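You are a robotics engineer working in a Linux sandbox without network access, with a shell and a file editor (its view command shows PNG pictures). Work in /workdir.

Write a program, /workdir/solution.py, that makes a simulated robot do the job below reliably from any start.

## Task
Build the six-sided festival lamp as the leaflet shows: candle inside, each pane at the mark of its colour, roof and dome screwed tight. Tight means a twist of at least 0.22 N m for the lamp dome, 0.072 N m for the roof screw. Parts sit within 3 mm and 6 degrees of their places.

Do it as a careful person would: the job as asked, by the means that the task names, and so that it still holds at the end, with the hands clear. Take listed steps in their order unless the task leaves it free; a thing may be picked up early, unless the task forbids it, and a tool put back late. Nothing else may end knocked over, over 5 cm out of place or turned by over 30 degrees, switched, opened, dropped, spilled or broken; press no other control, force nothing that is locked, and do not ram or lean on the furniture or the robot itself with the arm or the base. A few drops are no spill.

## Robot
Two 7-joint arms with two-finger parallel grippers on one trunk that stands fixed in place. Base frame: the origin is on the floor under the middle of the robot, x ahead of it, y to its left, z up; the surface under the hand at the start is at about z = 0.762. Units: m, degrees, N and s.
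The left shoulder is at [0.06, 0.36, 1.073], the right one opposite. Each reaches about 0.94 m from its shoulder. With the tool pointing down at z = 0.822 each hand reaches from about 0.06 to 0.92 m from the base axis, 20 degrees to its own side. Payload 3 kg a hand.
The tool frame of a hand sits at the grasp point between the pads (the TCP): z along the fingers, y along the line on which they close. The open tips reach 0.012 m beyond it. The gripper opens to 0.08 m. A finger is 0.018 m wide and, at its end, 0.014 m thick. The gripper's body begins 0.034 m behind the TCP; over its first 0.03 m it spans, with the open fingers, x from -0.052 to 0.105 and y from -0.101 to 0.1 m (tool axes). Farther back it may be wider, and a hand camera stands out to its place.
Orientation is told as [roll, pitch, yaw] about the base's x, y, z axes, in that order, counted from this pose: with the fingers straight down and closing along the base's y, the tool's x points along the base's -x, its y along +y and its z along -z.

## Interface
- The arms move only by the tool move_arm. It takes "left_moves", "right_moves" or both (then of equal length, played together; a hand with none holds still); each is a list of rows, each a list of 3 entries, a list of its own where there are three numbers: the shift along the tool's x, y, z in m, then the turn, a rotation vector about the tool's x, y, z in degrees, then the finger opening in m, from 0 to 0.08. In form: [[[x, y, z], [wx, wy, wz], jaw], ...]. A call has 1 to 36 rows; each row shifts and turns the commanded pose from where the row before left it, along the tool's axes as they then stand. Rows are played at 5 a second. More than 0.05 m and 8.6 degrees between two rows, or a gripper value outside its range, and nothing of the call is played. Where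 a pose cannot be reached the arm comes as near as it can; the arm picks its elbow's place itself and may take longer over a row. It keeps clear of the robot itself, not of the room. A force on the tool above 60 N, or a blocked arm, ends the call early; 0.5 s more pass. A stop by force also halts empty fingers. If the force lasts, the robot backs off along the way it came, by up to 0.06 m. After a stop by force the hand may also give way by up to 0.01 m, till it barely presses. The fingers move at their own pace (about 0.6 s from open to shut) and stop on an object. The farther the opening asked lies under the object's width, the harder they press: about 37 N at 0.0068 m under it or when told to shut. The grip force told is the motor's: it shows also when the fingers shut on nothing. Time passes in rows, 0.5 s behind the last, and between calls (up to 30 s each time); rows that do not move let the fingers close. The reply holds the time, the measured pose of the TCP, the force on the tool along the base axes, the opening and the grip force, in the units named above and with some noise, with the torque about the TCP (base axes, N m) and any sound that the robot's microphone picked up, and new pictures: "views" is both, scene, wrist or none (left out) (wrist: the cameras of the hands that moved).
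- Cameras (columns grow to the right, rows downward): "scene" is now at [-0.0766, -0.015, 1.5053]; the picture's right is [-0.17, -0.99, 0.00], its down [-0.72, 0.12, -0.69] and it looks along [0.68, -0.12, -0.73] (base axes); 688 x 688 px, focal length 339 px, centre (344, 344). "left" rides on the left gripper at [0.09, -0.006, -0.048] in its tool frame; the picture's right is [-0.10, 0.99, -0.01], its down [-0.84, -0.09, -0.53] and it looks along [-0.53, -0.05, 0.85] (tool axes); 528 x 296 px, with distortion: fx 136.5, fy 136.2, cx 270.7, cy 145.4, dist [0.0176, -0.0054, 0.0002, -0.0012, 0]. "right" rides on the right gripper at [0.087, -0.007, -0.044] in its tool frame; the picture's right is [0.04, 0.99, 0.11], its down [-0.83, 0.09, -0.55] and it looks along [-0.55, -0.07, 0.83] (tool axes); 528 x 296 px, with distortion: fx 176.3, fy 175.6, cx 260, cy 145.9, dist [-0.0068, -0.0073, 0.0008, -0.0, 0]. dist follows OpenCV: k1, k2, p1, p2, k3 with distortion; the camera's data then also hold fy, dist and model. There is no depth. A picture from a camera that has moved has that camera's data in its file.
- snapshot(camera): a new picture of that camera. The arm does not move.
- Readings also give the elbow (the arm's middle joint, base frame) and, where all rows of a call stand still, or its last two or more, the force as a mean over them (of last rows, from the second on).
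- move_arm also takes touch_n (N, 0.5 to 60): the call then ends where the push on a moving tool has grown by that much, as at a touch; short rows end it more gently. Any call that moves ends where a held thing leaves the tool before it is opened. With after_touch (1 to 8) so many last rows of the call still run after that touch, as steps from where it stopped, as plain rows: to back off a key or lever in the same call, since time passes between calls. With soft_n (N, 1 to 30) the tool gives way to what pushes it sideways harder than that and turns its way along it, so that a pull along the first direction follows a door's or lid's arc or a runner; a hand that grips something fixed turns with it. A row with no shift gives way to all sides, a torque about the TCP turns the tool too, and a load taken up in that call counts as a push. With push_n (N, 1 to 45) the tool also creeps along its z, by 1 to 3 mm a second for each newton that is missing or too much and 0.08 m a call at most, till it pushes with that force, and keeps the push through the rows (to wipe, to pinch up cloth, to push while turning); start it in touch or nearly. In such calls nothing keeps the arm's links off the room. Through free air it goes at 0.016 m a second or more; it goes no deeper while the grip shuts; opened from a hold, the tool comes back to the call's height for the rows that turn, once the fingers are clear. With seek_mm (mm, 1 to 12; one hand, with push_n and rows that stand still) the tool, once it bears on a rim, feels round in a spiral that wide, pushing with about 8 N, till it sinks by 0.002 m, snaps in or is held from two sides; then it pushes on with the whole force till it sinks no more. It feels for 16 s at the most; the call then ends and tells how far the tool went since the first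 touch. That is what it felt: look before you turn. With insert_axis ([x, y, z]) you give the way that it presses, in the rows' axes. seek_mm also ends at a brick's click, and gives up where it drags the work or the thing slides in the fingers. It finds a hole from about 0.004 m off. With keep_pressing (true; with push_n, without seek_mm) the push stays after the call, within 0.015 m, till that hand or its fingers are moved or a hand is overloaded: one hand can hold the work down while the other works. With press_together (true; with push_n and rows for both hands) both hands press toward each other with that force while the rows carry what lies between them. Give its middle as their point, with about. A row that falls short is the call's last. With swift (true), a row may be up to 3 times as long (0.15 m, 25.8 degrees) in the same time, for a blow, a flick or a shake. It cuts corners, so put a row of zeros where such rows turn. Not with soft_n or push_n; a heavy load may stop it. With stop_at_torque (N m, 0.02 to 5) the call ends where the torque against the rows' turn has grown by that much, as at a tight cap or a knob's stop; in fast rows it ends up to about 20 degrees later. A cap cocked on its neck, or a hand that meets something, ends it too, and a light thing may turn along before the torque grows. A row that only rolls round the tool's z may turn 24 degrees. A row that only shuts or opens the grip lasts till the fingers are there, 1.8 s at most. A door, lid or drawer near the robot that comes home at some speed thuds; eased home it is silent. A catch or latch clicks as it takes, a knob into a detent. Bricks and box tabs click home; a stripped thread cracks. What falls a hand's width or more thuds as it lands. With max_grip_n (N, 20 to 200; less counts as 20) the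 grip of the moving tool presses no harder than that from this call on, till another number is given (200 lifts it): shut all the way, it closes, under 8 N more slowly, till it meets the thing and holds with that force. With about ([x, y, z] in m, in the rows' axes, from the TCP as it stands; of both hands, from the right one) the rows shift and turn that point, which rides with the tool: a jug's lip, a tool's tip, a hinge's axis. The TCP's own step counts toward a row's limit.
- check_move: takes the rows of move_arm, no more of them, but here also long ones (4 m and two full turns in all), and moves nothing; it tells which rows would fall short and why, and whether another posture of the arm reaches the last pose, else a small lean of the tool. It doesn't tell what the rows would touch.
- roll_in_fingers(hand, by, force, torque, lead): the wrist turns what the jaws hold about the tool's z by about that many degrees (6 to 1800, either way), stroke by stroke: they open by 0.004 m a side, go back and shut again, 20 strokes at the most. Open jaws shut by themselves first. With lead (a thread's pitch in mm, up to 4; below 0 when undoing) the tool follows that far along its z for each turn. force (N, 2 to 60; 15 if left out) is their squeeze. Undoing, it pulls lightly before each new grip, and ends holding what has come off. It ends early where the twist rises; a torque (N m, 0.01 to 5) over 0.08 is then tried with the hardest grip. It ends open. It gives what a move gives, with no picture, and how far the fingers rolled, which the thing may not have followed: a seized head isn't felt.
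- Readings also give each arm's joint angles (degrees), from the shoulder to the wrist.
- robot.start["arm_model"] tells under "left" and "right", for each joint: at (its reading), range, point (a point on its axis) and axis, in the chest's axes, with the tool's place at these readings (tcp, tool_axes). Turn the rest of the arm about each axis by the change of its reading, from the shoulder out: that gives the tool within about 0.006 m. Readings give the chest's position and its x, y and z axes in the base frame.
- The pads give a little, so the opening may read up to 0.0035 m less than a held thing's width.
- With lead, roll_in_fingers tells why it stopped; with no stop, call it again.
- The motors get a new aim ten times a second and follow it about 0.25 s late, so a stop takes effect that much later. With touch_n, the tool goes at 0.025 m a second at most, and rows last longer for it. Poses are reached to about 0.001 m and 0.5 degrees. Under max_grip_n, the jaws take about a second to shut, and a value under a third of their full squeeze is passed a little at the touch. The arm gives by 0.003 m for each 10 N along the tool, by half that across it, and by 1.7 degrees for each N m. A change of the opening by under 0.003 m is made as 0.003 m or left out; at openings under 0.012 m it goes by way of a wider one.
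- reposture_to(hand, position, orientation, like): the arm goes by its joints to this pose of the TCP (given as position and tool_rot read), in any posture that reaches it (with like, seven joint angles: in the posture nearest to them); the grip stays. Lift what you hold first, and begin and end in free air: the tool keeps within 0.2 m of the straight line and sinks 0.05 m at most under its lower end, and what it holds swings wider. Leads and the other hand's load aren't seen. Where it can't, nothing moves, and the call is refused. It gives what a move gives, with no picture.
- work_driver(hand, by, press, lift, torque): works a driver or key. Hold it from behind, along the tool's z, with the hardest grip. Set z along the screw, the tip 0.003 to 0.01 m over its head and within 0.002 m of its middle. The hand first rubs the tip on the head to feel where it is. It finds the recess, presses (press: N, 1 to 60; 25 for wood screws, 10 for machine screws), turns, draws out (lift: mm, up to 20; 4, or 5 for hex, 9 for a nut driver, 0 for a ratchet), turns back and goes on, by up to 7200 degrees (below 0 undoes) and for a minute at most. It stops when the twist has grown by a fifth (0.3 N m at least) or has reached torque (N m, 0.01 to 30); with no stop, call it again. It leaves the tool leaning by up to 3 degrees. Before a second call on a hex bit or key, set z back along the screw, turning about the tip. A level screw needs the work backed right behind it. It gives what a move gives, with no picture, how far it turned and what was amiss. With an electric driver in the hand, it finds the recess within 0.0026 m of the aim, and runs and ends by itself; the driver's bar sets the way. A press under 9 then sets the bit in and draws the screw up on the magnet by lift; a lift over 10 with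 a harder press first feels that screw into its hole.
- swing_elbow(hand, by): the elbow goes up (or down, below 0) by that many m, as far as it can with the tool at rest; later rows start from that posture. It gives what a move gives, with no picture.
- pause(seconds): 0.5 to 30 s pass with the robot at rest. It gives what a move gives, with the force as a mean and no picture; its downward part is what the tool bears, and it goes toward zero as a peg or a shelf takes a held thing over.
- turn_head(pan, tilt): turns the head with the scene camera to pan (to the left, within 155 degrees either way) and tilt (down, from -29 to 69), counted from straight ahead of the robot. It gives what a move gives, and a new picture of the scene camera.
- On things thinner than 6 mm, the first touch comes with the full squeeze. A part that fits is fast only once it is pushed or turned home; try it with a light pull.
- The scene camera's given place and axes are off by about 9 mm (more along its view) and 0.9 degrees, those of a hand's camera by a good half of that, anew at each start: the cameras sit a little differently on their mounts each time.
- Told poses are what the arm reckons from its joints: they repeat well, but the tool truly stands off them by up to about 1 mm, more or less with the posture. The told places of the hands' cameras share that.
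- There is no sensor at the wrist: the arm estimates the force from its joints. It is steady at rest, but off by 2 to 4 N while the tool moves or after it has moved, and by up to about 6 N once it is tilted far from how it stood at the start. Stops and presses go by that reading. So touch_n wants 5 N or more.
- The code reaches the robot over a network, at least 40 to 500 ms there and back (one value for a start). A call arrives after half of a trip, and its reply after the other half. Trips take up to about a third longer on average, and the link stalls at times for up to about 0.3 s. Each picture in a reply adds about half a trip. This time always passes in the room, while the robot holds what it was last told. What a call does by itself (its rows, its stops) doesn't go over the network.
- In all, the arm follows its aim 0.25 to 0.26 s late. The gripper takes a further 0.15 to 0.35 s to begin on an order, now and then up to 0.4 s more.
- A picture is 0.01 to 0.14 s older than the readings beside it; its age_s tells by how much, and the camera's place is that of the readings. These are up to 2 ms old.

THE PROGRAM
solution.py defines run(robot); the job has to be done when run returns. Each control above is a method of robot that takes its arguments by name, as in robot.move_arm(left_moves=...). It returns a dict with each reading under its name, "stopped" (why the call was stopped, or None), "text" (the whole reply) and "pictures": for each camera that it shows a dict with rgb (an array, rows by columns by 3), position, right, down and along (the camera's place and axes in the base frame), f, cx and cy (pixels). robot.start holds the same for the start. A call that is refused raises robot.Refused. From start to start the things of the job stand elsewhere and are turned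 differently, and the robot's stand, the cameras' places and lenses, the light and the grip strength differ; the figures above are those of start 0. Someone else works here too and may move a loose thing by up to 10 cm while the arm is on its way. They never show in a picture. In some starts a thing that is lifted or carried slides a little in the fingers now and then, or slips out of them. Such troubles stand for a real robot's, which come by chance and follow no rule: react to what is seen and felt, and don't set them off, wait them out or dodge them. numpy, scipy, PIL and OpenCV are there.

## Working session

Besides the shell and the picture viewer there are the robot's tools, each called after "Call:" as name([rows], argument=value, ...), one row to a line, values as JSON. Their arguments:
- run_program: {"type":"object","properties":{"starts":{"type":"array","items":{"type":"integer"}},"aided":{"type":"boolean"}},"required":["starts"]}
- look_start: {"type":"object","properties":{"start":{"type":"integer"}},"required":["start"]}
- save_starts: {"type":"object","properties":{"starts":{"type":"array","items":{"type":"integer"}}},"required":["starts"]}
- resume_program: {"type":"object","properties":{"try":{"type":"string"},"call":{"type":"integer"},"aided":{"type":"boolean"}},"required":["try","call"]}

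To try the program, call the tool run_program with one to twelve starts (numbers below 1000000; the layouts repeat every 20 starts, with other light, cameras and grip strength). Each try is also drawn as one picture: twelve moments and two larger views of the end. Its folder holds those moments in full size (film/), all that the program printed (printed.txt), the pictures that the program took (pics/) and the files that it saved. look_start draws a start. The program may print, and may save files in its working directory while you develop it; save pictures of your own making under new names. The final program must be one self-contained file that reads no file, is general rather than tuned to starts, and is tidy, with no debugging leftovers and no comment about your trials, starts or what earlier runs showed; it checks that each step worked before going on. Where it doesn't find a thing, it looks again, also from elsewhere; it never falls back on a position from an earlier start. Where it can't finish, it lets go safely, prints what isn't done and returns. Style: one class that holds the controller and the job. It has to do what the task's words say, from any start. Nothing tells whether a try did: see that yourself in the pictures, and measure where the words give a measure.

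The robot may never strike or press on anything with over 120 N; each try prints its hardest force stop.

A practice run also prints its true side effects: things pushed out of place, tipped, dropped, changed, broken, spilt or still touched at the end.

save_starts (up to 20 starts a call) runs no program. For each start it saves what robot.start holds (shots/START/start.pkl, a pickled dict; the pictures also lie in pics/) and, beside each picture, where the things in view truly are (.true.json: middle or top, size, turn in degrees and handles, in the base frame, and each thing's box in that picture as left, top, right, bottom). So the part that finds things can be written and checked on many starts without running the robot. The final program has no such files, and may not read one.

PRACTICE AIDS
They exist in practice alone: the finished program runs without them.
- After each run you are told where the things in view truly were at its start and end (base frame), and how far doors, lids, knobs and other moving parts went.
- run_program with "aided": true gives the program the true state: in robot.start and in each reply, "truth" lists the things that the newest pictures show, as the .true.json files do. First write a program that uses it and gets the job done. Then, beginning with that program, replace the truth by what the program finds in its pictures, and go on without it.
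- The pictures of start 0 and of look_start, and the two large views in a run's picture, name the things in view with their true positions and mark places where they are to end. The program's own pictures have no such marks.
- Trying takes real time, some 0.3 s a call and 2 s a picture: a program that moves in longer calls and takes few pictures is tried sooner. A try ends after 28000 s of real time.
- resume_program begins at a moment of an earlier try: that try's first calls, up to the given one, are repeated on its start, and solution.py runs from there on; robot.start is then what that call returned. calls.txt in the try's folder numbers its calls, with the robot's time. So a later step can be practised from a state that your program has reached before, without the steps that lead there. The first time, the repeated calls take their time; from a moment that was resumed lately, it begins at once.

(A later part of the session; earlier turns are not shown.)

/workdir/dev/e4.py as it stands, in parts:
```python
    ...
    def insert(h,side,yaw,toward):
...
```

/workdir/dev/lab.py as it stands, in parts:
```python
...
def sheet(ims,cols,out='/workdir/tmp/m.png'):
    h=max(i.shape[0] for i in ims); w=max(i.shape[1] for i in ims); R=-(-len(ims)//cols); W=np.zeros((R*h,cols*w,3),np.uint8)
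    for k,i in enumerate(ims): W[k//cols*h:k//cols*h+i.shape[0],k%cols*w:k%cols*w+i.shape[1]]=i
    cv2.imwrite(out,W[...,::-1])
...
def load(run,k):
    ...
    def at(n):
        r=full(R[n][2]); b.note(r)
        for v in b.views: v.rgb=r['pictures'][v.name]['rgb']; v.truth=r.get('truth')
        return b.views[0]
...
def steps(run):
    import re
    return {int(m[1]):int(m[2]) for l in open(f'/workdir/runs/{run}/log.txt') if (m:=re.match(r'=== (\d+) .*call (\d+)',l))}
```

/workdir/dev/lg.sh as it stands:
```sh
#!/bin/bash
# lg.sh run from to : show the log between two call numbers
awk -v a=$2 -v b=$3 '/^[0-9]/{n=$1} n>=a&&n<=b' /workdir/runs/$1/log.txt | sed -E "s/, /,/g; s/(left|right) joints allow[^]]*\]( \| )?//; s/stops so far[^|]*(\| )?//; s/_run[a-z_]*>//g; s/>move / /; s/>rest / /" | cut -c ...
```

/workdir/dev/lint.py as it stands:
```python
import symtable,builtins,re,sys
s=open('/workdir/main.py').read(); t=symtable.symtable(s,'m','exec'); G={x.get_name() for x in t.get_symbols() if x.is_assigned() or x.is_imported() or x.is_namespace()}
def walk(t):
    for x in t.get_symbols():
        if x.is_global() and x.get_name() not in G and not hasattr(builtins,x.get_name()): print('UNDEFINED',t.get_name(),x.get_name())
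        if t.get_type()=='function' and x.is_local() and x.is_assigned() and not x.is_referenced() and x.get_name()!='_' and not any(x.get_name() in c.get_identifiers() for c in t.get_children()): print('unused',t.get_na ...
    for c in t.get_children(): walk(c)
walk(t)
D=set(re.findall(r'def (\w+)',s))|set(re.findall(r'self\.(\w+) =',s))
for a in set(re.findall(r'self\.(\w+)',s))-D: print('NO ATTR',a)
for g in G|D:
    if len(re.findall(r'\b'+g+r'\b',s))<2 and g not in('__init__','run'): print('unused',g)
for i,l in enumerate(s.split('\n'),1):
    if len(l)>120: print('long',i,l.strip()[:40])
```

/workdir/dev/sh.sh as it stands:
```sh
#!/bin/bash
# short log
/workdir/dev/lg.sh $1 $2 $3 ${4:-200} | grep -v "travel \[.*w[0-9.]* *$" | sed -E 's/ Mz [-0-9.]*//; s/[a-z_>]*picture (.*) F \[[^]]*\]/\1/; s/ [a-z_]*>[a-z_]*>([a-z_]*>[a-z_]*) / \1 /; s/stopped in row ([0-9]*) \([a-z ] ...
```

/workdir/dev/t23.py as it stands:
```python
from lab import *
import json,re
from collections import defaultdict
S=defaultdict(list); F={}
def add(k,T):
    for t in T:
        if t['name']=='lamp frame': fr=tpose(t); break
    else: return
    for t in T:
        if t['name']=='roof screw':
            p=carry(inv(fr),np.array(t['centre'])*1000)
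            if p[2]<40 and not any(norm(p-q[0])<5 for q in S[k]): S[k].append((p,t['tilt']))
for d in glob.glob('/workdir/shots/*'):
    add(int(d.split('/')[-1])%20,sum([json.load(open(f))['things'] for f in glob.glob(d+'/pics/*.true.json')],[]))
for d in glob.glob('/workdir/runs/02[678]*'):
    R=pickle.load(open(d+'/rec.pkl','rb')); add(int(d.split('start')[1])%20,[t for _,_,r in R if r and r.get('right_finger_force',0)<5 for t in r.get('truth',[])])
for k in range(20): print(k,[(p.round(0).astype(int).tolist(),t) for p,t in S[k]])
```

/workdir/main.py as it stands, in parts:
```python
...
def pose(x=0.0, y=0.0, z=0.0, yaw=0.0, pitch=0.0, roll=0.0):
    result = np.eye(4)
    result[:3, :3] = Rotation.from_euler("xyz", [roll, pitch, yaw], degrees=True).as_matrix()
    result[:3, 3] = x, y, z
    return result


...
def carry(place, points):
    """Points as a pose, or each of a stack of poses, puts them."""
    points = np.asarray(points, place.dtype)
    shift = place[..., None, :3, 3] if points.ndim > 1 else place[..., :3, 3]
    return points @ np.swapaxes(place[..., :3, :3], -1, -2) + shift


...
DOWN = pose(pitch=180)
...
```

```bash
cd /workdir && sed -i "s/^        if t.get_type()=='function'.*$//" dev/lint.py; dev/sh.sh 034_start5 38 63; dev/sh.sh 034_start5 87 104; cat dev/t18.py | head -20
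```

```text
38 t96 r take>settle [466.0,-174.3,902.6] [0.0,0.0,64.1] F [-0.2,0.3,0.2] w56.1  
39 t96 r take>settle [465.5,-174.2,902.7] [0.0,0.0,64.1] F [-0.2,0.5,0.4] w56.1  
40 t100 r take_by_top>take [465.3,-173.4,865.5] [-0.1,-0.4,63.7] F [0.0,0.6,0.5] w56.1  r13 TOUCH
41 t101 r lift>lift [465.3,-173.4,866.8] [-0.1,-0.4,63.7] F [0.4,0.4,0.0] w56.1  
42 t103 r take>grip [465.4,-173.0,866.7] [-0.1,-0.3,63.7] F [0.7,0.4,0.3] w36.1  
43 t105 r lift>lift [465.4,-172.8,941.6] [-0.1,-0.2,63.7] F [-0.1,-0.1,-0.2] w36.1  
46 t108 r [507.5,-67.1,1019.9] [0.2,-0.2,103.7] w36.1 PIC 
48 t111 r [489.9,-59.5,1005.5] [0.0,-0.1,64.4] w36.1 PIC 
    search candle HELD True [0.76,0.76] [0.5,-0.1,77.5,-179.6,0.5,-120.1] err [-0.6,-0.3,-0.0] yaw 42.5 lean 0.7/1
    search frame  True [0.78,0.78] [489.7,-58.6,789.0,0.1,0.0,3.9] err [0.7,0.3,0.0] yaw -0.1 lean 0.1/0
49 t113 r fit_candle>bring>settle [490.2,-57.5,997.2] [0.3,0.5,63.9] F [-0.8,-0.7,-0.5] w36.1  
50 t115 r bring>settle [489.9,-57.8,897.1] [0.3,0.5,63.4] F [1.0,-0.5,0.4] w36.1  
51 t116 r bring>settle [490.3,-58.1,896.7] [0.3,0.5,63.4] F [1.0,-0.3,0.4] w36.1  
52 t119 r lift>lift [490.8,-58.1,883.1] [0.3,0.5,63.4] F [0.2,0.9,0.5] w36.1  r13 TOUCH
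53 t120 r fit_candle>let_go>grip [490.9,-58.1,882.9] [0.3,0.5,63.4] F [0.3,1.1,0.0] w56.3  
54 t121 r lift>lift [489.9,-58.0,932.8] [0.3,0.5,63.4] F [1.0,0.7,-1.0] w56.3  
56 t124 r [508.7,-66.3,947.8] [0.6,0.5,103.6] w56.3 PIC 
58 t127 r [514.1,-92.3,1012.0] [0.1,0.0,130.0] w56.3 PIC 
60 t131 r [466.8,-92.3,1012.2] [0.0,-0.3,60.2] w56.3 PIC 
62 t135 r [449.7,-50.2,1012.2] [0.0,-0.1,-10.2] w56.3 PIC 
    search frame  True [0.74,0.74] [489.5,-58.4,788.9,0.1,0.0,3.9] err [0.5,0.5,-0.1] yaw -0.1 lean 0.1/0
!!! Trouble with the candle: the candle isn't in its seat
88 t201 r [628.1,-146.6,947.7] [0.1,0.0,-0.2] w56.3 PIC 
89 t205 r picture_from>travel [646.8,-173.7,1067.6] [-0.3,0.1,80.2] F [0.1,0.3,-0.5] w56.3  heard: thud
90 t206 r [646.9,-173.7,1067.7] [-0.3,0.1,80.1] w56.3 PIC 
92 t209 r [677.7,-159.8,1067.9] [0.0,-0.4,160.0] w56.3 PIC 
    search candle  True [0.52,0.34] [627.6,-134.2,789.5,-0.0,0.0,3.9] err [-0.4,-0.2,0.5] yaw 15.9 lean 0.0/0
95 t217 r [616.3,-118.1,924.0] [0.2,-0.1,-6.0] w56.3 PIC 
98 t228 r [628.3,-133.4,909.9] [0.1,0.1,33.7] w56.3 PIC 
    search candle  True [0.82,0.83] [627.5,-134.4,788.7,0.0,0.0,3.9] err [-0.5,-0.4,-0.3] yaw 15.9 lean 0.0/0
99 t229 r take>settle [628.0,-134.9,902.5] [-0.2,-0.2,34.2] F [0.9,-0.4,-0.1] w56.3  
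100 t230 r take>settle [627.0,-134.5,902.4] [-0.1,-0.1,34.1] F [0.7,-0.4,0.0] w56.3  
101 t230 r take>settle [628.1,-134.6,902.5] [-0.1,-0.1,34.1] F [-0.2,-0.8,0.1] w56.3  
102 t231 r take>settle [627.0,-134.7,902.6] [-0.1,-0.2,34.1] F [-0.1,-0.8,0.4] w56.3  
103 t234 r take_by_top>take [627.5,-134.5,864.6] [-0.1,-0.1,34.1] F [0.3,0.8,0.4] w56.3  
104 t236 r take>grip [627.3,-134.3,864.9] [0.1,0.1,34.1] F [0.1,0.5,-0.5] w36.7  
from lab import *
# slides of held things, and jumps of loose things, from logged truth
def tool(r,h): ro,p,y=r[h+'_tool_rot']; return pose(*np.multiply(r[h+'_position'],1000),y,p,ro)@DOWN
for run in sorted(sum([glob.glob(f'/workdir/runs/{a}*') for a in sys.argv[1:]],[])):
    R=pickle.load(open(run+'/rec.pkl','rb')); last={}; L={int(l.split()[0]):l.split()[3] for l in open(run+'/log.txt') if l[0].isdigit()}
    for n,(a,k,r) in enumerate(R):
        if not r or 'left_position' not in r: continue
        for h in SIDE:
            T=[t for t in r.get('truth',[]) if 'tilt' in t]
            if r[h+'_finger_force']<8 or r[h+'_grip_width']<.002 or not T: last.pop(h,None); continue
            P=[carry(inv(tool(r,h)),np.array(t['centre'])*1000) for t in T]; i=int(np.argmin([norm(p*[1,1,.3]) for p in P])); cur=(T[i]['name'],P[i],T[i]['tilt'],lean(tool(r,h)@DOWN))
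            if h in last and last[h][0]==cur[0] and norm(cur[1]-last[h][1])>1.9: print(run[14:],n,L[n][-28:],cur[0],last[h][1].round(1),'->',cur[1].round(1),'tilt',last[h][2],cur[2],f'tool {cur[3]:.0f}')
            last[h]=cur
```

```bash
cd /workdir/dev && cat > t31.py <<'E'
from lab import *
run=sys.argv[1]; S=steps(run); off=min(S.values()); b=load(run,min(S))
sheet([b.at(int(n)-off).rgb for n in sys.argv[2:]],2)
E
python t31.py 034_start5 48 56 58 88; python - <<'E'
import pickle,numpy as np,sys
sys.path.insert(0,'/workdir'); from main import *
R=pickle.load(open('/workdir/runs/034_start5/rec.pkl','rb'))
def tool(r,h): ro,p,y=r[h+'_tool_rot']; return pose(*np.multiply(r[h+'_position'],1000),y,p,ro)@DOWN
for n in (40,41,42,43,48,52,53,54,56,60,66,76,88):
    r=R[n][2]; t=[t for t in r['truth'] if 'candle' in t['name']][0]
    print(n,carry(inv(tool(r,'right')),np.array(t['centre'])*1000).round(1),t['tilt'],r['right_finger_force'],r['right_grip_width'])
E
```

```text
40 [ 0.9  0.1 28.5] 0 0.1 0.0561
41 [ 0.9  0.1 29.8] 0 0.0 0.0561
42 [ 1.2 -0.  29.7] 1 60.7 0.0361
43 [ 0.5  0.3 29.6] 1 61.2 0.0361
48 [ 0.5 -0.3 29.5] 1 60.7 0.0361
52 [ 0.9  0.2 30.1] 1 61.0 0.0361
53 [ 1.   7.  27.9] 7 0.1 0.0563
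54 [ 0.6  8.3 28.8] 4 0.1 0.0563
56 [ 0.6  7.8 28.9] 4 0.0 0.0563
60 [ 1.2  8.4 29.2] 4 0.1 0.0563
66 [ 0.5  8.1 28.6] 3 0.2 0.0563
76 [ 0.6  8.9 29.6] 2 0.1 0.0563
88 [ 1.1  9.5 30.7] 1 0.0 0.0563
```

View /workdir/tmp/m.png

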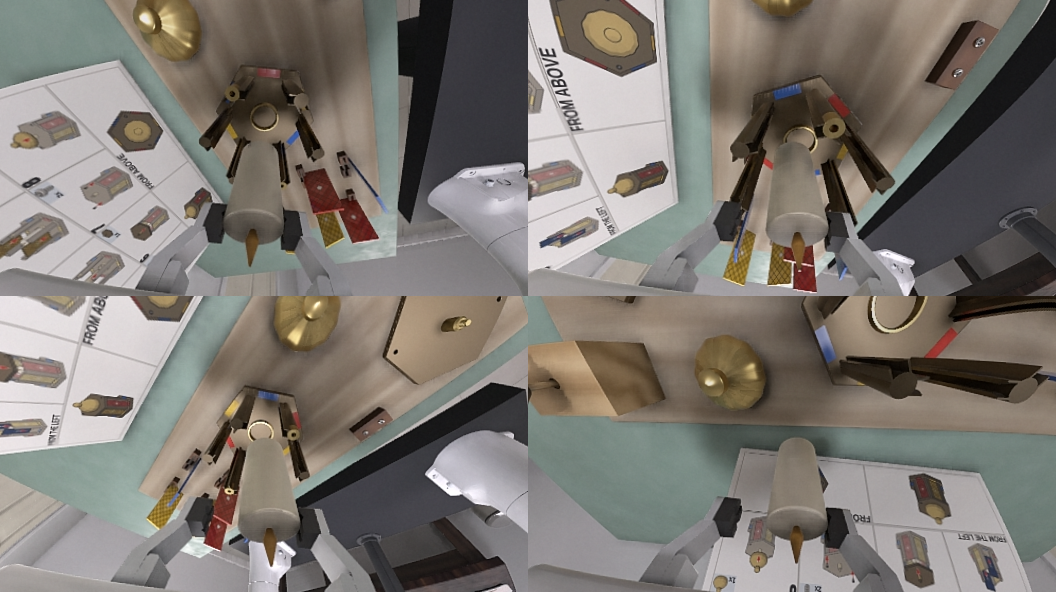

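```bash
cd /workdir; python - <<'E'
import pickle,numpy as np,sys,glob
R=pickle.load(open('/workdir/runs/034_start3/rec.pkl','rb'))
m=R[0][2]['arm_model']
for h in ('left','right'):
    J=m[h]; print(type(J), J.keys() if isinstance(J,dict) else '')
    for j in (J['joints'] if 'joints' in J else []): print(j)
print(R[134][2]['text'][:400]); print(R[135][2]['text'][:400])
for n in (0,1,2,5,8,11,14,16,17,60,70,80,90,100,110,119,121,125,127,133):
    r=R[n][2]
    if 'left_position' in r: print(n,r['left_position'],r['left_tool_rot'][2],r['left_joint angles'],r['left_elbow'])
E
```

```text
<class 'dict'> dict_keys(['at', 'range', 'point', 'axis', 'slides', 'tcp', 'tool_axes'])
<class 'dict'> dict_keys(['at', 'range', 'point', 'axis', 'slides', 'tcp', 'tool_axes'])
left hand would fall short: row 3, 4 (row 3: joint 1 at its end (1 is at the shoulder); short by 0.079 m and 45.0 degrees; another posture of the arm reaches the last pose)
left hand would fall short: row 3, 4 (row 3: joint 1 at its end (1 is at the shoulder); short by 0.079 m and 11.0 degrees; another posture of the arm reaches the last pose)
0 [0.5684, 0.2003, 1.0646] 0.0 [11.5, -2.1, 5.9, 122.1, 0.3, 60.0, 17.3] [0.1272, 0.338, 1.392]
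1 [0.5684, 0.2002, 1.0645] 0.0 [11.5, -2.1, 5.9, 122.1, 0.3, 60.0, 17.2] [0.1272, 0.338, 1.392]
2 [0.4664, 0.1737, 1.0784] 0.1 [14.7, -17.9, 9.3, 136.6, 3.2, 61.1, 22.1] [0.0379, 0.352, 1.3989]
5 [0.5873, 0.271, 1.0794] -80.1 [14.3, -2.5, -4.7, 120.2, -0.2, 62.4, -70.3] [0.1281, 0.3499, 1.3919]
8 [0.6764, -0.0654, 1.0169] -159.8 [30.4, 41.1, 6.6, 66.2, -5.1, 72.9, -122.9] [0.2868, 0.215, 1.2569]
11 [0.6271, -0.005, 1.0176] -90.1 [34.7, 24.8, -2.5, 92.2, 1.8, 63.1, -58.4] [0.2321, 0.245, 1.3252]
14 [0.5535, -0.1081, 1.0177] 50.0 [57.4, 27.0, -16.9, 90.1, 8.4, 64.7, 88.5] [0.1948, 0.1929, 1.3189]
16 [0.4257, 0.6405, 1.1326] -19.7 [39.0, -44.1, -60.5, 125.5, -37.5, 81.9, -26.4] [-0.043, 0.5359, 1.3282]
17 [0.4257, 0.6403, 1.1327] -19.6 [39.0, -44.1, -60.5, 125.5, -37.4, 81.9, -26.3] [-0.043, 0.5359, 1.3282]
60 [0.4902, 0.2203, 0.9349] 5.9 [61.2, -5.0, -43.7, 145.6, -5.4, 37.9, 27.9] [0.1249, 0.359, 1.393]
70 [0.5213, -0.0693, 1.0486] -48.8 [73.6, 18.3, -34.4, 101.1, 11.4, 64.5, -13.2] [0.1509, 0.216, 1.352]
80 [0.5413, -0.0557, 1.0148] -88.8 [63.0, 17.2, -25.5, 107.4, 16.7, 53.3, -59.5] [0.166, 0.2291, 1.3528]
100 [0.4291, 0.6385, 1.1351] -19.8 [39.5, -43.5, -60.4, 125.1, -37.3, 82.1, -26.3] [-0.0391, 0.535, 1.33]
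110 [0.4291, 0.6384, 1.1354] -19.8 [39.5, -43.5, -60.4, 125.0, -37.2, 82.1, -26.3] [-0.039, 0.5348, 1.33]
119 [0.4293, 0.6388, 1.1353] -19.8 [39.5, -43.4, -60.4, 125.0, -37.2, 82.1, -26.3] [-0.0391, 0.5351, 1.331]
121 [0.4292, 0.6387, 1.1354] -19.8 [39.5, -43.4, -60.4, 125.0, -37.2, 82.1, -26.3] [-0.0391, 0.5351, 1.331]
125 [0.6773, 0.1225, 1.0298] -134.1 [147.5, -44.7, -108.9, 92.7, -43.3, 74.5, -88.4] [0.305, 0.424, 1.2789]
127 [0.68, 0.1034, 0.9345] -174.3 [150.4, -56.2, -110.7, 94.1, -55.0, 70.3, -122.4] [0.3401, 0.431, 1.2249]
133 [0.6803, 0.1029, 0.9756] -174.4 [149.7, -54.3, -107.5, 92.2, -53.2, 74.6, -123.3] [0.3339, 0.4289, 1.2369]
```

```bash
cd /workdir && cat > dev/t32.py <<'E'
import pickle,numpy as np,sys,glob
np.set_printoptions(linewidth=200,suppress=True)
for run in sorted(sum([glob.glob(f'/workdir/runs/{a}*') for a in sys.argv[1:]],[])):
    R=pickle.load(open(run+'/rec.pkl','rb')); o=[]
    for h in ('left','right'):
        J=np.array([r[h+'_joint angles'] for _,_,r in R if r and 'left_position' in r]); o.append(' '.join(f'{a:.0f}..{b:.0f}' for a,b in zip(J.min(0),J.max(0))))
    print(run[14:],' | '.join(o))
print(R[0][2]['arm_model']['left']['range'],R[0][2]['arm_model']['right']['range'])
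E
python dev/t32.py 034 028; python - <<'E'
import pickle
R=pickle.load(open('/workdir/runs/034_start10/rec.pkl','rb'))
last=None
for n,(a,k,r) in enumerate(R):
    if r and 'right_position' in r:
        j=r['right_joint angles']
        if last is None or abs(j[0]-last[0])>25: print(n,r['right_position'],r['right_tool_rot'][2],j,r['right_elbow']); last=j
E
```

```text
028_start0 11..57 -7..48 -22..16 58..128 -12..12 36..81 -134..90 | -2..43 -20..35 -30..6 99..144 -8..11 28..64 -167..76
028_start1 0..49 -19..56 -18..19 58..148 -19..13 28..78 -154..85 | -1..47 -12..39 -20..11 80..140 -7..8 29..66 -152..78
028_start11 9..52 -4..55 -17..15 38..136 -12..8 36..94 -139..90 | -32..71 -20..66 -43..62 37..153 -40..37 20..85 -164..119
028_start15 4..160 -59..33 -126..12 114..172 -63..36 11..77 -145..90 | 11..138 -34..80 -127..12 107..166 -18..102 16..85 -172..96
028_start2 21..154 -53..84 -131..7 47..161 -42..78 35..103 -166..97 | 0..59 -51..13 -35..8 121..168 -23..8 25..74 -153..89
028_start6 14..59 -14..56 -19..14 50..130 -12..14 44..76 -135..91 | -6..38 -33..47 -30..7 82..159 -10..12 24..63 -163..72
028_start7 19..65 -10..46 -31..13 54..130 -5..15 40..80 -135..95 | -4..36 -33..23 -34..6 106..156 -13..10 29..70 -173..76
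028_start9 17..63 -6..56 -20..16 48..128 -14..13 40..77 -127..95 | -11..35 -36..35 -34..6 102..165 -12..11 16..61 -171..75
034_start10 1..92 -48..60 -76..12 71..142 -46..49 30..78 -150..80 | -4..81 -22..46 -52..11 74..143 -19..44 15..76 -152..80
034_start12 12..122 -46..37 -111..11 90..154 -40..39 28..82 -150..92 | -7..151 -73..38 -112..12 90..167 -78..40 17..93 -150..87
034_start13 4..110 -70..38 -104..18 94..166 -50..34 26..96 -178..96 | -13..160 -51..48 -110..19 47..171 -51..33 16..89 -158..92
034_start16 1..116 -40..57 -141..7 90..158 -35..58 29..82 -157..88 | 3..69 -21..33 -39..7 77..154 -14..22 19..82 -148..84
034_start18 10..106 -42..47 -78..9 81..152 -39..50 28..76 -151..83 | -4..53 -18..31 -31..7 85..157 -10..22 12..76 -152..82
034_start19 15..72 -48..56 -66..8 70..155 -44..40 23..79 -147..81 | -12..47 -17..33 -29..12 84..149 -9..18 15..76 -155..83
034_start3 12..152 -59..41 -113..9 66..147 -58..17 32..82 -143..88 | -17..40 -24..34 -39..28 87..142 -15..5 32..72 -159..83
034_start4 18..88 -64..54 -64..14 74..161 -53..45 28..95 -136..95 | -11..150 -61..10 -115..8 113..174 -66..8 10..73 -161..84
034_start5 18..156 -63..69 -139..11 91..163 -53..71 28..93 -140..92 | -4..110 -39..30 -120..7 95..172 -48..21 11..73 -152..90
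034_start8 18..132 -55..53 -142..11 70..156 -46..54 34..88 -152..95 | -24..66 -44..37 -60..8 92..174 -40..21 11..75 -201..84
[[-164.0, 164.0], [-99.0, 99.0], [-164.0, 164.0], [6.0, 174.0], [-164.0, 164.0], [-33.0, 179.0], [-209.0, 119.0]] [[-164.0, 164.0], [-99.0, 99.0], [-164.0, 164.0], [6.0, 174.0], [-164.0, 164.0], [-33.0, 179.0], [-209.0, 119.0]]
0 [0.522, -0.1823, 1.0083] 0.0 [16.0, -4.5, 5.0, 133.8, 0.5, 50.7, 20.7] [0.1131, -0.3371, 1.3951]
27 [0.566, -0.0191, 0.9463] 19.9 [45.8, 19.3, -12.6, 112.5, 5.9, 49.0, 10.1] [0.199, -0.2431, 1.345]
55 [0.4308, -0.6414, 1.0627] 20.2 [17.9, -21.8, -51.6, 133.9, -19.2, 61.8, -42.4] [0.014, -0.4429, 1.3852]
224 [0.6747, -0.055, 0.9451] 129.8 [46.0, 33.5, -23.7, 92.8, 15.6, 56.9, -112.4] [0.249, -0.2121, 1.295]
228 [0.5616, 0.01, 0.9446] -10.0 [80.9, 30.6, -49.3, 108.3, 27.9, 54.3, 28.7] [0.154, -0.1652, 1.3181]
233 [0.5522, -0.2798, 0.7955] 14.2 [49.4, 29.1, -35.4, 134.3, 38.7, 26.8, -32.2] [0.2341, -0.2297, 1.3171]
251 [0.4772, -0.1492, 0.8273] 0.0 [74.6, 20.8, -43.1, 141.8, 33.2, 26.6, 3.0] [0.1591, -0.2121, 1.3471]
255 [0.4915, -0.1486, 0.857] 160.0 [46.6, 12.0, -19.4, 141.3, 8.2, 27.6, -139.7] [0.1771, -0.276, 1.3661]
289 [0.4914, -0.148, 0.8569] 160.1 [18.9, 11.3, 6.9, 141.4, -3.0, 27.4, -131.8] [0.1921, -0.3049, 1.367]
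```

```bash
cd /workdir; dev/lg.sh 034_start8 330 350 260 | sed -E 's/ Mz [-0-9.]*//; s/ [a-z_]*>[a-z_]*>([a-z_]*>[a-z_]*) / \1 /'; cd dev; python t31.py 034_start8 333 341
```

```text
330 t725 r picture_from>travel [387.3,-290.9,891.5] [-0.2,0.0,160.1] F [0.9,1.6,-1.2] w17.6  
331 t726 r picture_from>picture [387.3,-291.0,891.5] [-0.2,0.0,160.0] F [0.9,1.6,-1.1] w17.6 PIC 
332 t734 r picture_from>travel [521.7,-183.9,950.6] [-0.2,0.4,-0.1] F [0.0,1.9,-1.2] w17.6  
333 t735 r picture_from>picture [521.7,-183.9,950.6] [-0.2,0.3,0.0] F [0.0,1.9,-1.1] w17.6 PIC 
334 t739 r picture_from>travel [494.5,-146.4,951.1] [-0.2,-0.1,80.1] F [0.6,0.7,-1.3] w17.6  
335 t740 r picture_from>picture [494.6,-146.5,951.0] [-0.2,-0.1,80.0] F [0.6,0.7,-1.4] w17.6 PIC 
336 t743 r picture_from>travel [453.3,-166.8,950.8] [-0.2,-0.1,159.9] F [0.2,1.1,-1.8] w17.6  
337 t744 r picture_from>picture [453.4,-166.8,950.7] [-0.1,-0.1,159.8] F [0.3,1.0,-1.8] w17.6 PIC 
    search screw  True [0.33,0.38] [482.4,-190.0,802.0,79.2,1.4,137.3] err [-52.3,-129.3,-124.8] yaw -28.0 lean 79.2/0
339 t748 r picture_from>travel [511.3,-186.7,950.2] [3.3,-1.7,-172.6] F [-0.3,0.7,-1.5] w17.6  
340 t749 r picture_from>picture [510.8,-186.4,950.3] [3.3,-1.7,-172.6] F [-0.2,0.7,-1.5] w17.6 PIC 
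341 t752 r approach>travel [495.8,-173.6,950.3] [1.4,-2.9,-132.7] F [-0.2,1.2,-2.2] w17.6  
342 t754 r approach>travel [496.2,-173.6,940.2] [1.3,-3.0,-132.8] F [0.2,1.2,-1.7] w17.6  stopped in row 5 (right hand): TOUCH
343 t755 r approach>travel [496.0,-173.2,950.2] [1.6,-3.4,-132.8] F [-0.2,1.5,-2.6] w17.6  
!!! Trouble with starting screw 2: something is in the right hand's way
345 t758 r picture_from>travel [510.3,-186.3,949.6] [2.9,-1.6,-172.8] F [0.7,1.8,-1.7] w17.6  
346 t759 r picture_from>picture [510.1,-186.5,949.4] [2.9,-1.6,-172.7] F [0.7,1.6,-1.7] w17.6 PIC 
347 t761 r approach>travel [496.0,-173.4,949.8] [1.6,-3.0,-132.4] F [0.5,1.1,-1.6] w17.6  
348 t763 r approach>travel [495.9,-174.2,940.1] [1.5,-2.9,-132.6] F [0.0,1.6,-0.9] w17.6  stopped in row 4 (right hand): TOUCH
349 t764 r approach>travel [495.6,-172.3,949.6] [1.4,-3.6,-132.6] F [1.2,1.8,-2.9] w17.6  
!!! Trouble with starting screw 2: something is in the right hand's wayTraceback (most recent call last):
  File "/workdir/dev/t31.py", line 3, in <module>
    sheet([b.at(int(n)-off).rgb for n in sys.argv[2:]],2)
           ~~~~^^^^^^^^^^^^
  File "/workdir/dev/lab.py", line 83, in at
    return b.views[0]
           ~~~~~~~^^^
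IndexError: list index out of range
```

```bash
cd /workdir && dev/sh.sh 034_start8 281 331 | grep "PIC\|search\|==="; cat > dev/t27.py <<'E'
import pickle,sys,numpy as np
R=pickle.load(open(f'/workdir/runs/{sys.argv[1]}/rec.pkl','rb')); seen=[]
for i,(n,kw,r) in enumerate(R):
    for t in (r or {}).get('truth') or []:
        c=np.array(t['centre'])*1000
        if t['name'].endswith(sys.argv[2]) and all(np.linalg.norm(c-s)>2.5 for s in seen): seen.append(c); print(i,c,t.get('tilt'),t.get('yaw'))
E
python dev/t27.py 034_start8 "roof screw"
```

```text
281 t591 r [398.2,-232.1,921.4] [0.1,-0.1,-0.1] w40.5 PIC 
283 t595 r [370.8,-195.2,921.1] [-0.1,0.0,80.1] w40.5 PIC 
285 t600 r [329.4,-214.4,921.2] [0.0,-0.2,160.1] w40.5 PIC 
    search screw  True [0.63,0.42] [361.5,-229.8,801.8,0.0,-0.0,-4.5] err [-0.5,0.2,0.4] yaw 15.5 lean 0.0/0
288 t608 r [352.2,-249.6,853.8] [0.1,0.0,35.3] w18.5 PIC 
290 t611 r [355.0,-229.6,839.2] [-0.2,-0.3,-4.5] w18.5 PIC 
    search screw  True [0.54,0.48] [361.8,-230.0,801.8,0.0,-0.0,-4.5] err [-0.2,0.0,0.3] yaw 15.5 lean 0.0/0
299 t627 r [519.6,-62.4,978.1] [0.0,-0.3,45.5] w7.6 PIC 
301 t631 r [538.7,-63.9,963.7] [0.0,0.3,85.2] w7.6 PIC 
    search screw HELD True [0.44,0.36] [-7.5,0.3,19.2,-179.9,0.0,179.5] err [-0.0,0.5,-0.0] yaw 15.7 lean 0.3/1
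    search roof  True [0.8,0.8] [535.0,-122.3,917.4,-0.0,0.0,-4.2] err [0.0,-0.3,-0.1] yaw -0.2 lean 0.0/0
=== 11 starting screw 2 (call 313)
315 t681 r [381.9,-255.4,891.5] [0.0,0.0,0.0] w17.6 PIC 
317 t686 r [379.6,-252.7,892.0] [0.0,0.1,80.0] w17.6 PIC 
319 t690 r [375.9,-254.5,921.6] [-0.1,0.0,159.9] w17.6 PIC 
321 t700 r [335.4,-161.1,851.9] [0.0,0.1,0.4] w17.6 PIC 
323 t704 r [308.2,-123.3,850.2] [-0.1,-0.1,79.8] w17.6 PIC 
325 t709 r [267.5,-143.8,850.7] [0.1,-0.2,159.7] w17.6 PIC 
    search screw  False [0.19,0.3] None 
    search screw  False [0.19,0.3] None 
327 t717 r [393.2,-291.8,893.2] [0.1,-0.3,0.3] w17.6 PIC 
329 t722 r [390.2,-288.5,891.8] [0.1,0.3,80.0] w17.6 PIC 
331 t726 r [387.3,-291.0,891.5] [-0.2,0.0,160.0] w17.6 PIC 
0 [ 362. -230.  808.] 0 -109.0
296 [ 361. -230.  883.] 1 -110.0
298 [524. -56. 965.] 1 -60.0
300 [539. -57. 951.] 1 -20.0
302 [540. -57. 938.] 1 -20.0
304 [540. -56. 929.] 0 -20.0
```

```bash
cd /workdir/dev && python t23.py | cut -c1-200 | head -24; python t31.py 034_start8 281 283 315 317 319 323
```

```text
0 [([129, -145, 16], 0), ([159, -145, 16], 0)]
1 [([131, -144, 15], 0), ([161, -143, 15], 0)]
2 [([160, -145, 16], 0), ([130, -145, 16], 0)]
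3 [([129, -145, 15], 0), ([159, -145, 15], 0)]
4 [([131, -144, 16], 0)]
5 [([129, -144, 15], 0), ([159, -144, 15], 0)]
6 [([110, -162, 7], 0), ([169, -168, 7], 0)]
7 [([127, -175, 6], 0), ([154, -125, 6], 0)]
8 [([120, -165, 7], 0)]
9 [([131, -145, 15], 0), ([161, -144, 15], 0)]
10 [([129, -146, 15], 0), ([159, -146, 15], 0)]
11 [([133, -164, 6], 0), ([160, -145, 7], 5)]
12 []
13 [([129, -146, 15], 0), ([160, -146, 15], 0)]
14 [([130, -145, 15], 0), ([160, -144, 15], 0)]
15 [([159, -146, 15], 0), ([110, -159, 15], 5)]
16 []
17 [([142, -149, 6], 0), ([168, -152, 6], 0)]
18 [([124, -166, 6], 0)]
19 [([129, -146, 15], 0), ([159, -146, 15], 0)]
```

View /workdir/tmp/m.png

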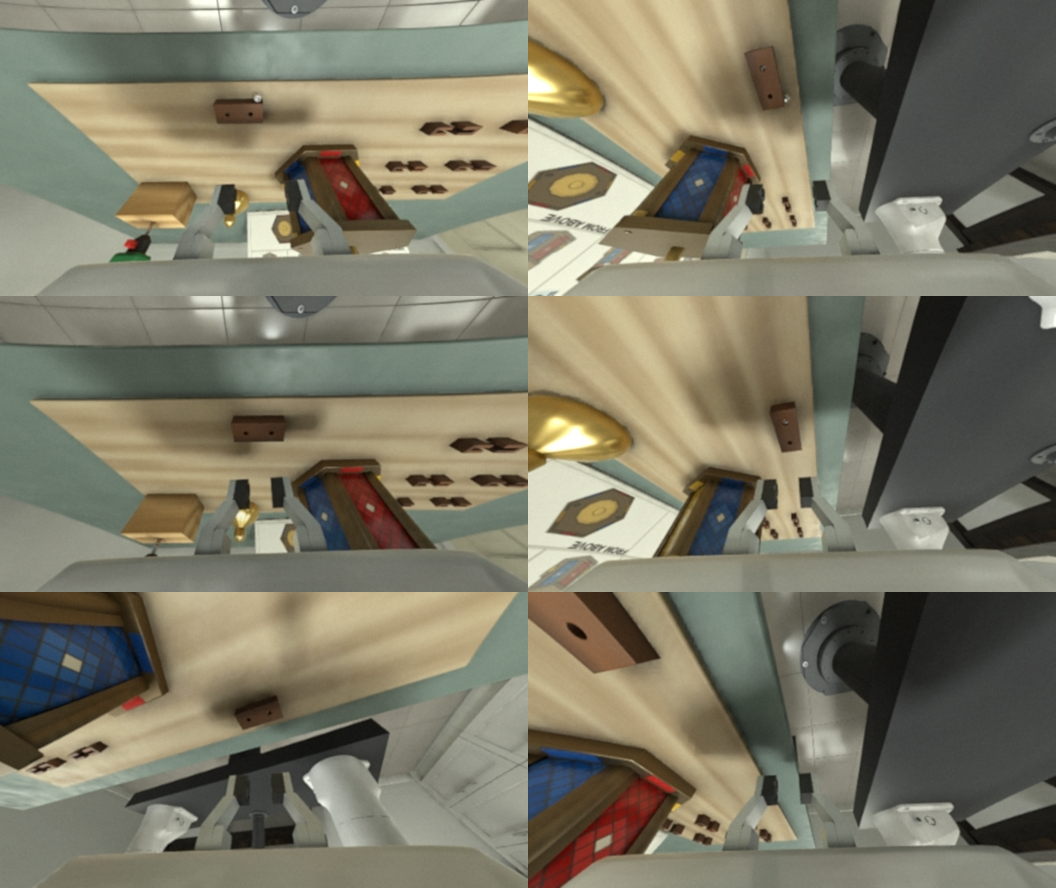

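```bash
cd /workdir; for r in runs/01[0-7]*; do echo "== $r"; grep -h -i "recess\|hangs\|magnet\|amiss" $r/printed.txt | cut -c1-520 | head -4; done; grep -h "work_driver" dev/e[5-7].py | cut -c1-200
```

```text
== runs/010_start14
pick t=351.9 p=[0.3443 -0.1975 1.0099] r=[0.0 0.0 88.2] F=[-1.4 -0.4 -3.6] M=[-0.04 -0.38 -0.04] w=0.0422 g=44.1 turned: 0.0 | stopped: the bit has found no recess
drive t=505.9 p=[0.4977 -0.1395 1.0858] r=[0.1 -0.3 88.3] F=[1.1 -1.2 -3.0] M=[0.1 0.13 0.02] w=0.0425 g=43.9 stops so far: 4, the hardest at 90 N | turned: 0.0 | stopped: the bit has left its recess
== runs/011_start14
pick{'by': 360 'press': 8 'lift': 18} t=354.4 p=[0.3436 -0.1997 1.0103] r=[0.0 -0.5 87.7] F=[0.0 0.4 -4.2] M=[-0.16 -0.31 -0.01] w=0.0422 g=43.5 turned: 0.0 | stopped: the bit has found no recess
{'stopped': 'the bit has found no recess', 't': 354.4, 'head pan, tilt': [-10.1, 50.8], 'turned': 0.0}
pick{'by': 360 'press': 5 'lift': 18} t=451.6 p=[0.3431 -0.1967 1.0472] r=[-0.3 -0.8 22.2] F=[0.6 -0.5 -3.2] M=[0.1 -0.28 -0.05] w=0.0422 g=43.6 turned: 0.0 | stopped: nothing hangs on the bit
{'stopped': 'nothing hangs on the bit', 't': 451.6, 'head pan, tilt': [-10.1, 50.8], 'turned': 0.0}
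== runs/012_start14
== runs/013_start14
== runs/014_start14
== runs/015_start14
wd {'by': 90, 'press': 4, 'lift': 15} 397.5 [ 345.2 -197.4  810.9] 22.4 Fz -4.1 [([0.345, -0.198, 0.81], -821.7)] [([0.345, -0.197, 0.806], 11.0, 9)] the bit has found no recess
wd {'by': 90, 'press': 8.5, 'lift': 10} 511.7 [ 345.  -197.3  840.5] 87.8 Fz -4.8 [([0.345, -0.198, 0.84], -1479.7)] [([0.345, -0.197, 0.805], 141.0, 0)] nothing hangs on the bit
wd {'by': 90, 'press': 7, 'lift': 20} 604.1 [ 344.3 -198.9  850.7] 21.7 Fz -4.0 [([0.344, -0.199, 0.85], -2625.2)] [([0.346, -0.197, 0.805], 7.0, 0)] nothing hangs on the bit
== runs/016_start14
== runs/017_start0
wd 131.8 [ 460.5 -252.6  826.9] -65.9 Fz -4.5 [([0.461, -0.254, 0.827], -623.5)] [([0.461, -0.254, 0.788], -146.0, 0), ([0.461, -0.283, 0.788], -139.0, 0)] nothing hangs on the bit
wd 234.0 [ 460.5 -284.8  794.2] -65.7 Fz -3.2 [([0.461, -0.286, 0.794], -846.6)] [([0.461, -0.254, 0.788], -146.0, 0), ([0.461, -0.284, 0.788], -8.0, 0)] the bit has found no recess
== runs/017_start14
wd 100.0 [ 344.1 -195.7  844.1] -67.8 Fz -4.8 [([0.345, -0.197, 0.844], -375.6)] [] nothing hangs on the bit
wd 179.0 [ 337.3 -229.   841.7] -68.2 Fz -4.6 [([0.338, -0.23, 0.841], -1296.7)] [] nothing hangs on the bit
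    def drive(tag,**k): b.note(robot.work_driver(hand=h,**k)); b.say(h,tag); b.pic(h,tag); b.tell('screw,frame,lamp roof')
            b.note(robot.work_driver(hand=h,by=360,press=5,lift=14)); rep('wd'); b.pic(h,'wd'); rep('wd')
```

```bash
cd /workdir && dev/sh.sh 034_start13 258 277; dev/sh.sh 034_start13 333 338; cd dev; python t18.py 034 | cut -c1-200 | head -24;  python t31.py 034_start13 267 269 271 273
```

```text
258 t482 r [373.5,-327.3,890.2] [-0.1,0.0,48.1] w40.0 PIC 
260 t485 r [394.1,-327.2,875.1] [0.1,0.1,88.1] w40.0 PIC 
    search roof  True [0.79,0.78] [394.1,-327.9,814.2,0.0,0.0,58.0] err [0.1,0.1,0.7] yaw -0.0 lean 0.0/0
261 t487 r take>settle [393.8,-328.0,869.3] [0.1,0.1,88.1] F [-0.7,-0.4,-1.9] w40.0  
262 t492 r take_by_top>take [394.3,-327.9,838.4] [0.0,-0.4,88.0] F [-0.2,0.3,-0.7] w40.0  
263 t493 r take>grip [394.2,-327.9,838.4] [0.0,-0.4,87.5] F [-0.3,0.0,-2.1] w15.5  
264 t495 r lift>lift [393.6,-327.5,913.4] [0.0,-0.4,87.6] F [-0.7,-0.8,-4.6] w15.5  
267 t499 r [520.7,-37.6,998.4] [-0.3,0.1,75.8] w15.5 PIC 
269 t502 r [510.7,-22.6,984.4] [0.0,0.2,35.6] w15.5 PIC 
    search roof HELD True [0.73,0.73] [0.3,-0.1,24.6,179.9,-0.4,-150.4] err [0.6,0.1,0.3] yaw 0.0 lean 0.6/1
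    search frame  True [0.5,0.34] [510.4,-22.2,814.1,0.0,-0.1,5.5] err [0.4,-0.3,0.1] yaw -0.5 lean 0.1/0
!!! Trouble with the roof: the frame isn't where it was seen
271 t507 r [407.6,-45.7,1071.7] [0.4,-0.2,0.1] w15.5 PIC 
273 t511 r [514.8,-127.0,1071.8] [-0.1,0.1,79.5] w15.5 PIC 
275 t515 r [613.8,-35.3,1071.5] [0.1,0.1,160.1] w15.5 PIC 
    search frame  False [0.0] None 
277 t522 r [447.7,-42.1,1071.8] [0.2,0.1,0.6] w15.5 PIC 
333 t665 r [515.3,-126.3,1071.8] [0.0,0.1,79.8] w6.8 PIC 
335 t670 r [614.1,-35.4,1072.1] [-0.1,0.2,160.1] w6.8 PIC 
    search frame  False [0.0] None 
336 t673 r picture_from>travel [564.5,-37.4,1092.4] [-0.2,0.0,112.2] F [0.1,0.0,-1.1] w0.0  heard: thud | r8 the held thing left the tool; the 
!!! Trouble with the roof: the roof slipped out of the fingers
338 t677 r [462.1,-60.3,1071.7] [-0.3,-0.2,0.0] w0.0 PIC 
034_start13 280 k_around>picture_from>travel lamp roof [0.3 0.3 6.5] -> [-0.2 -0.3 11.2] tilt 1 0 tool 0
034_start13 294 k_around>picture_from>travel lamp roof [-0.1 -0.7 11.3] -> [-0.3 -0.  13.1] tilt 0 0 tool 0
034_start13 300 k_around>picture_from>travel lamp roof [ 0.3 -0.3 12.9] -> [ 0.4  0.7 16.4] tilt 0 1 tool 0
034_start13 312 k_around>picture_from>travel lamp roof [-0.2 -0.6 15.7] -> [-0.1 -0.3 20. ] tilt 0 0 tool 0
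034_start13 330 k_around>picture_from>travel lamp roof [ 0.1 -0.  19.2] -> [-0.   0.6 27.8] tilt 0 1 tool 0
034_start8 41 e_beside>picture_from>travel battery candle [-0.4 -0.6 28.3] -> [-0.9  0.2 32.2] tilt 0 0 tool 0
```

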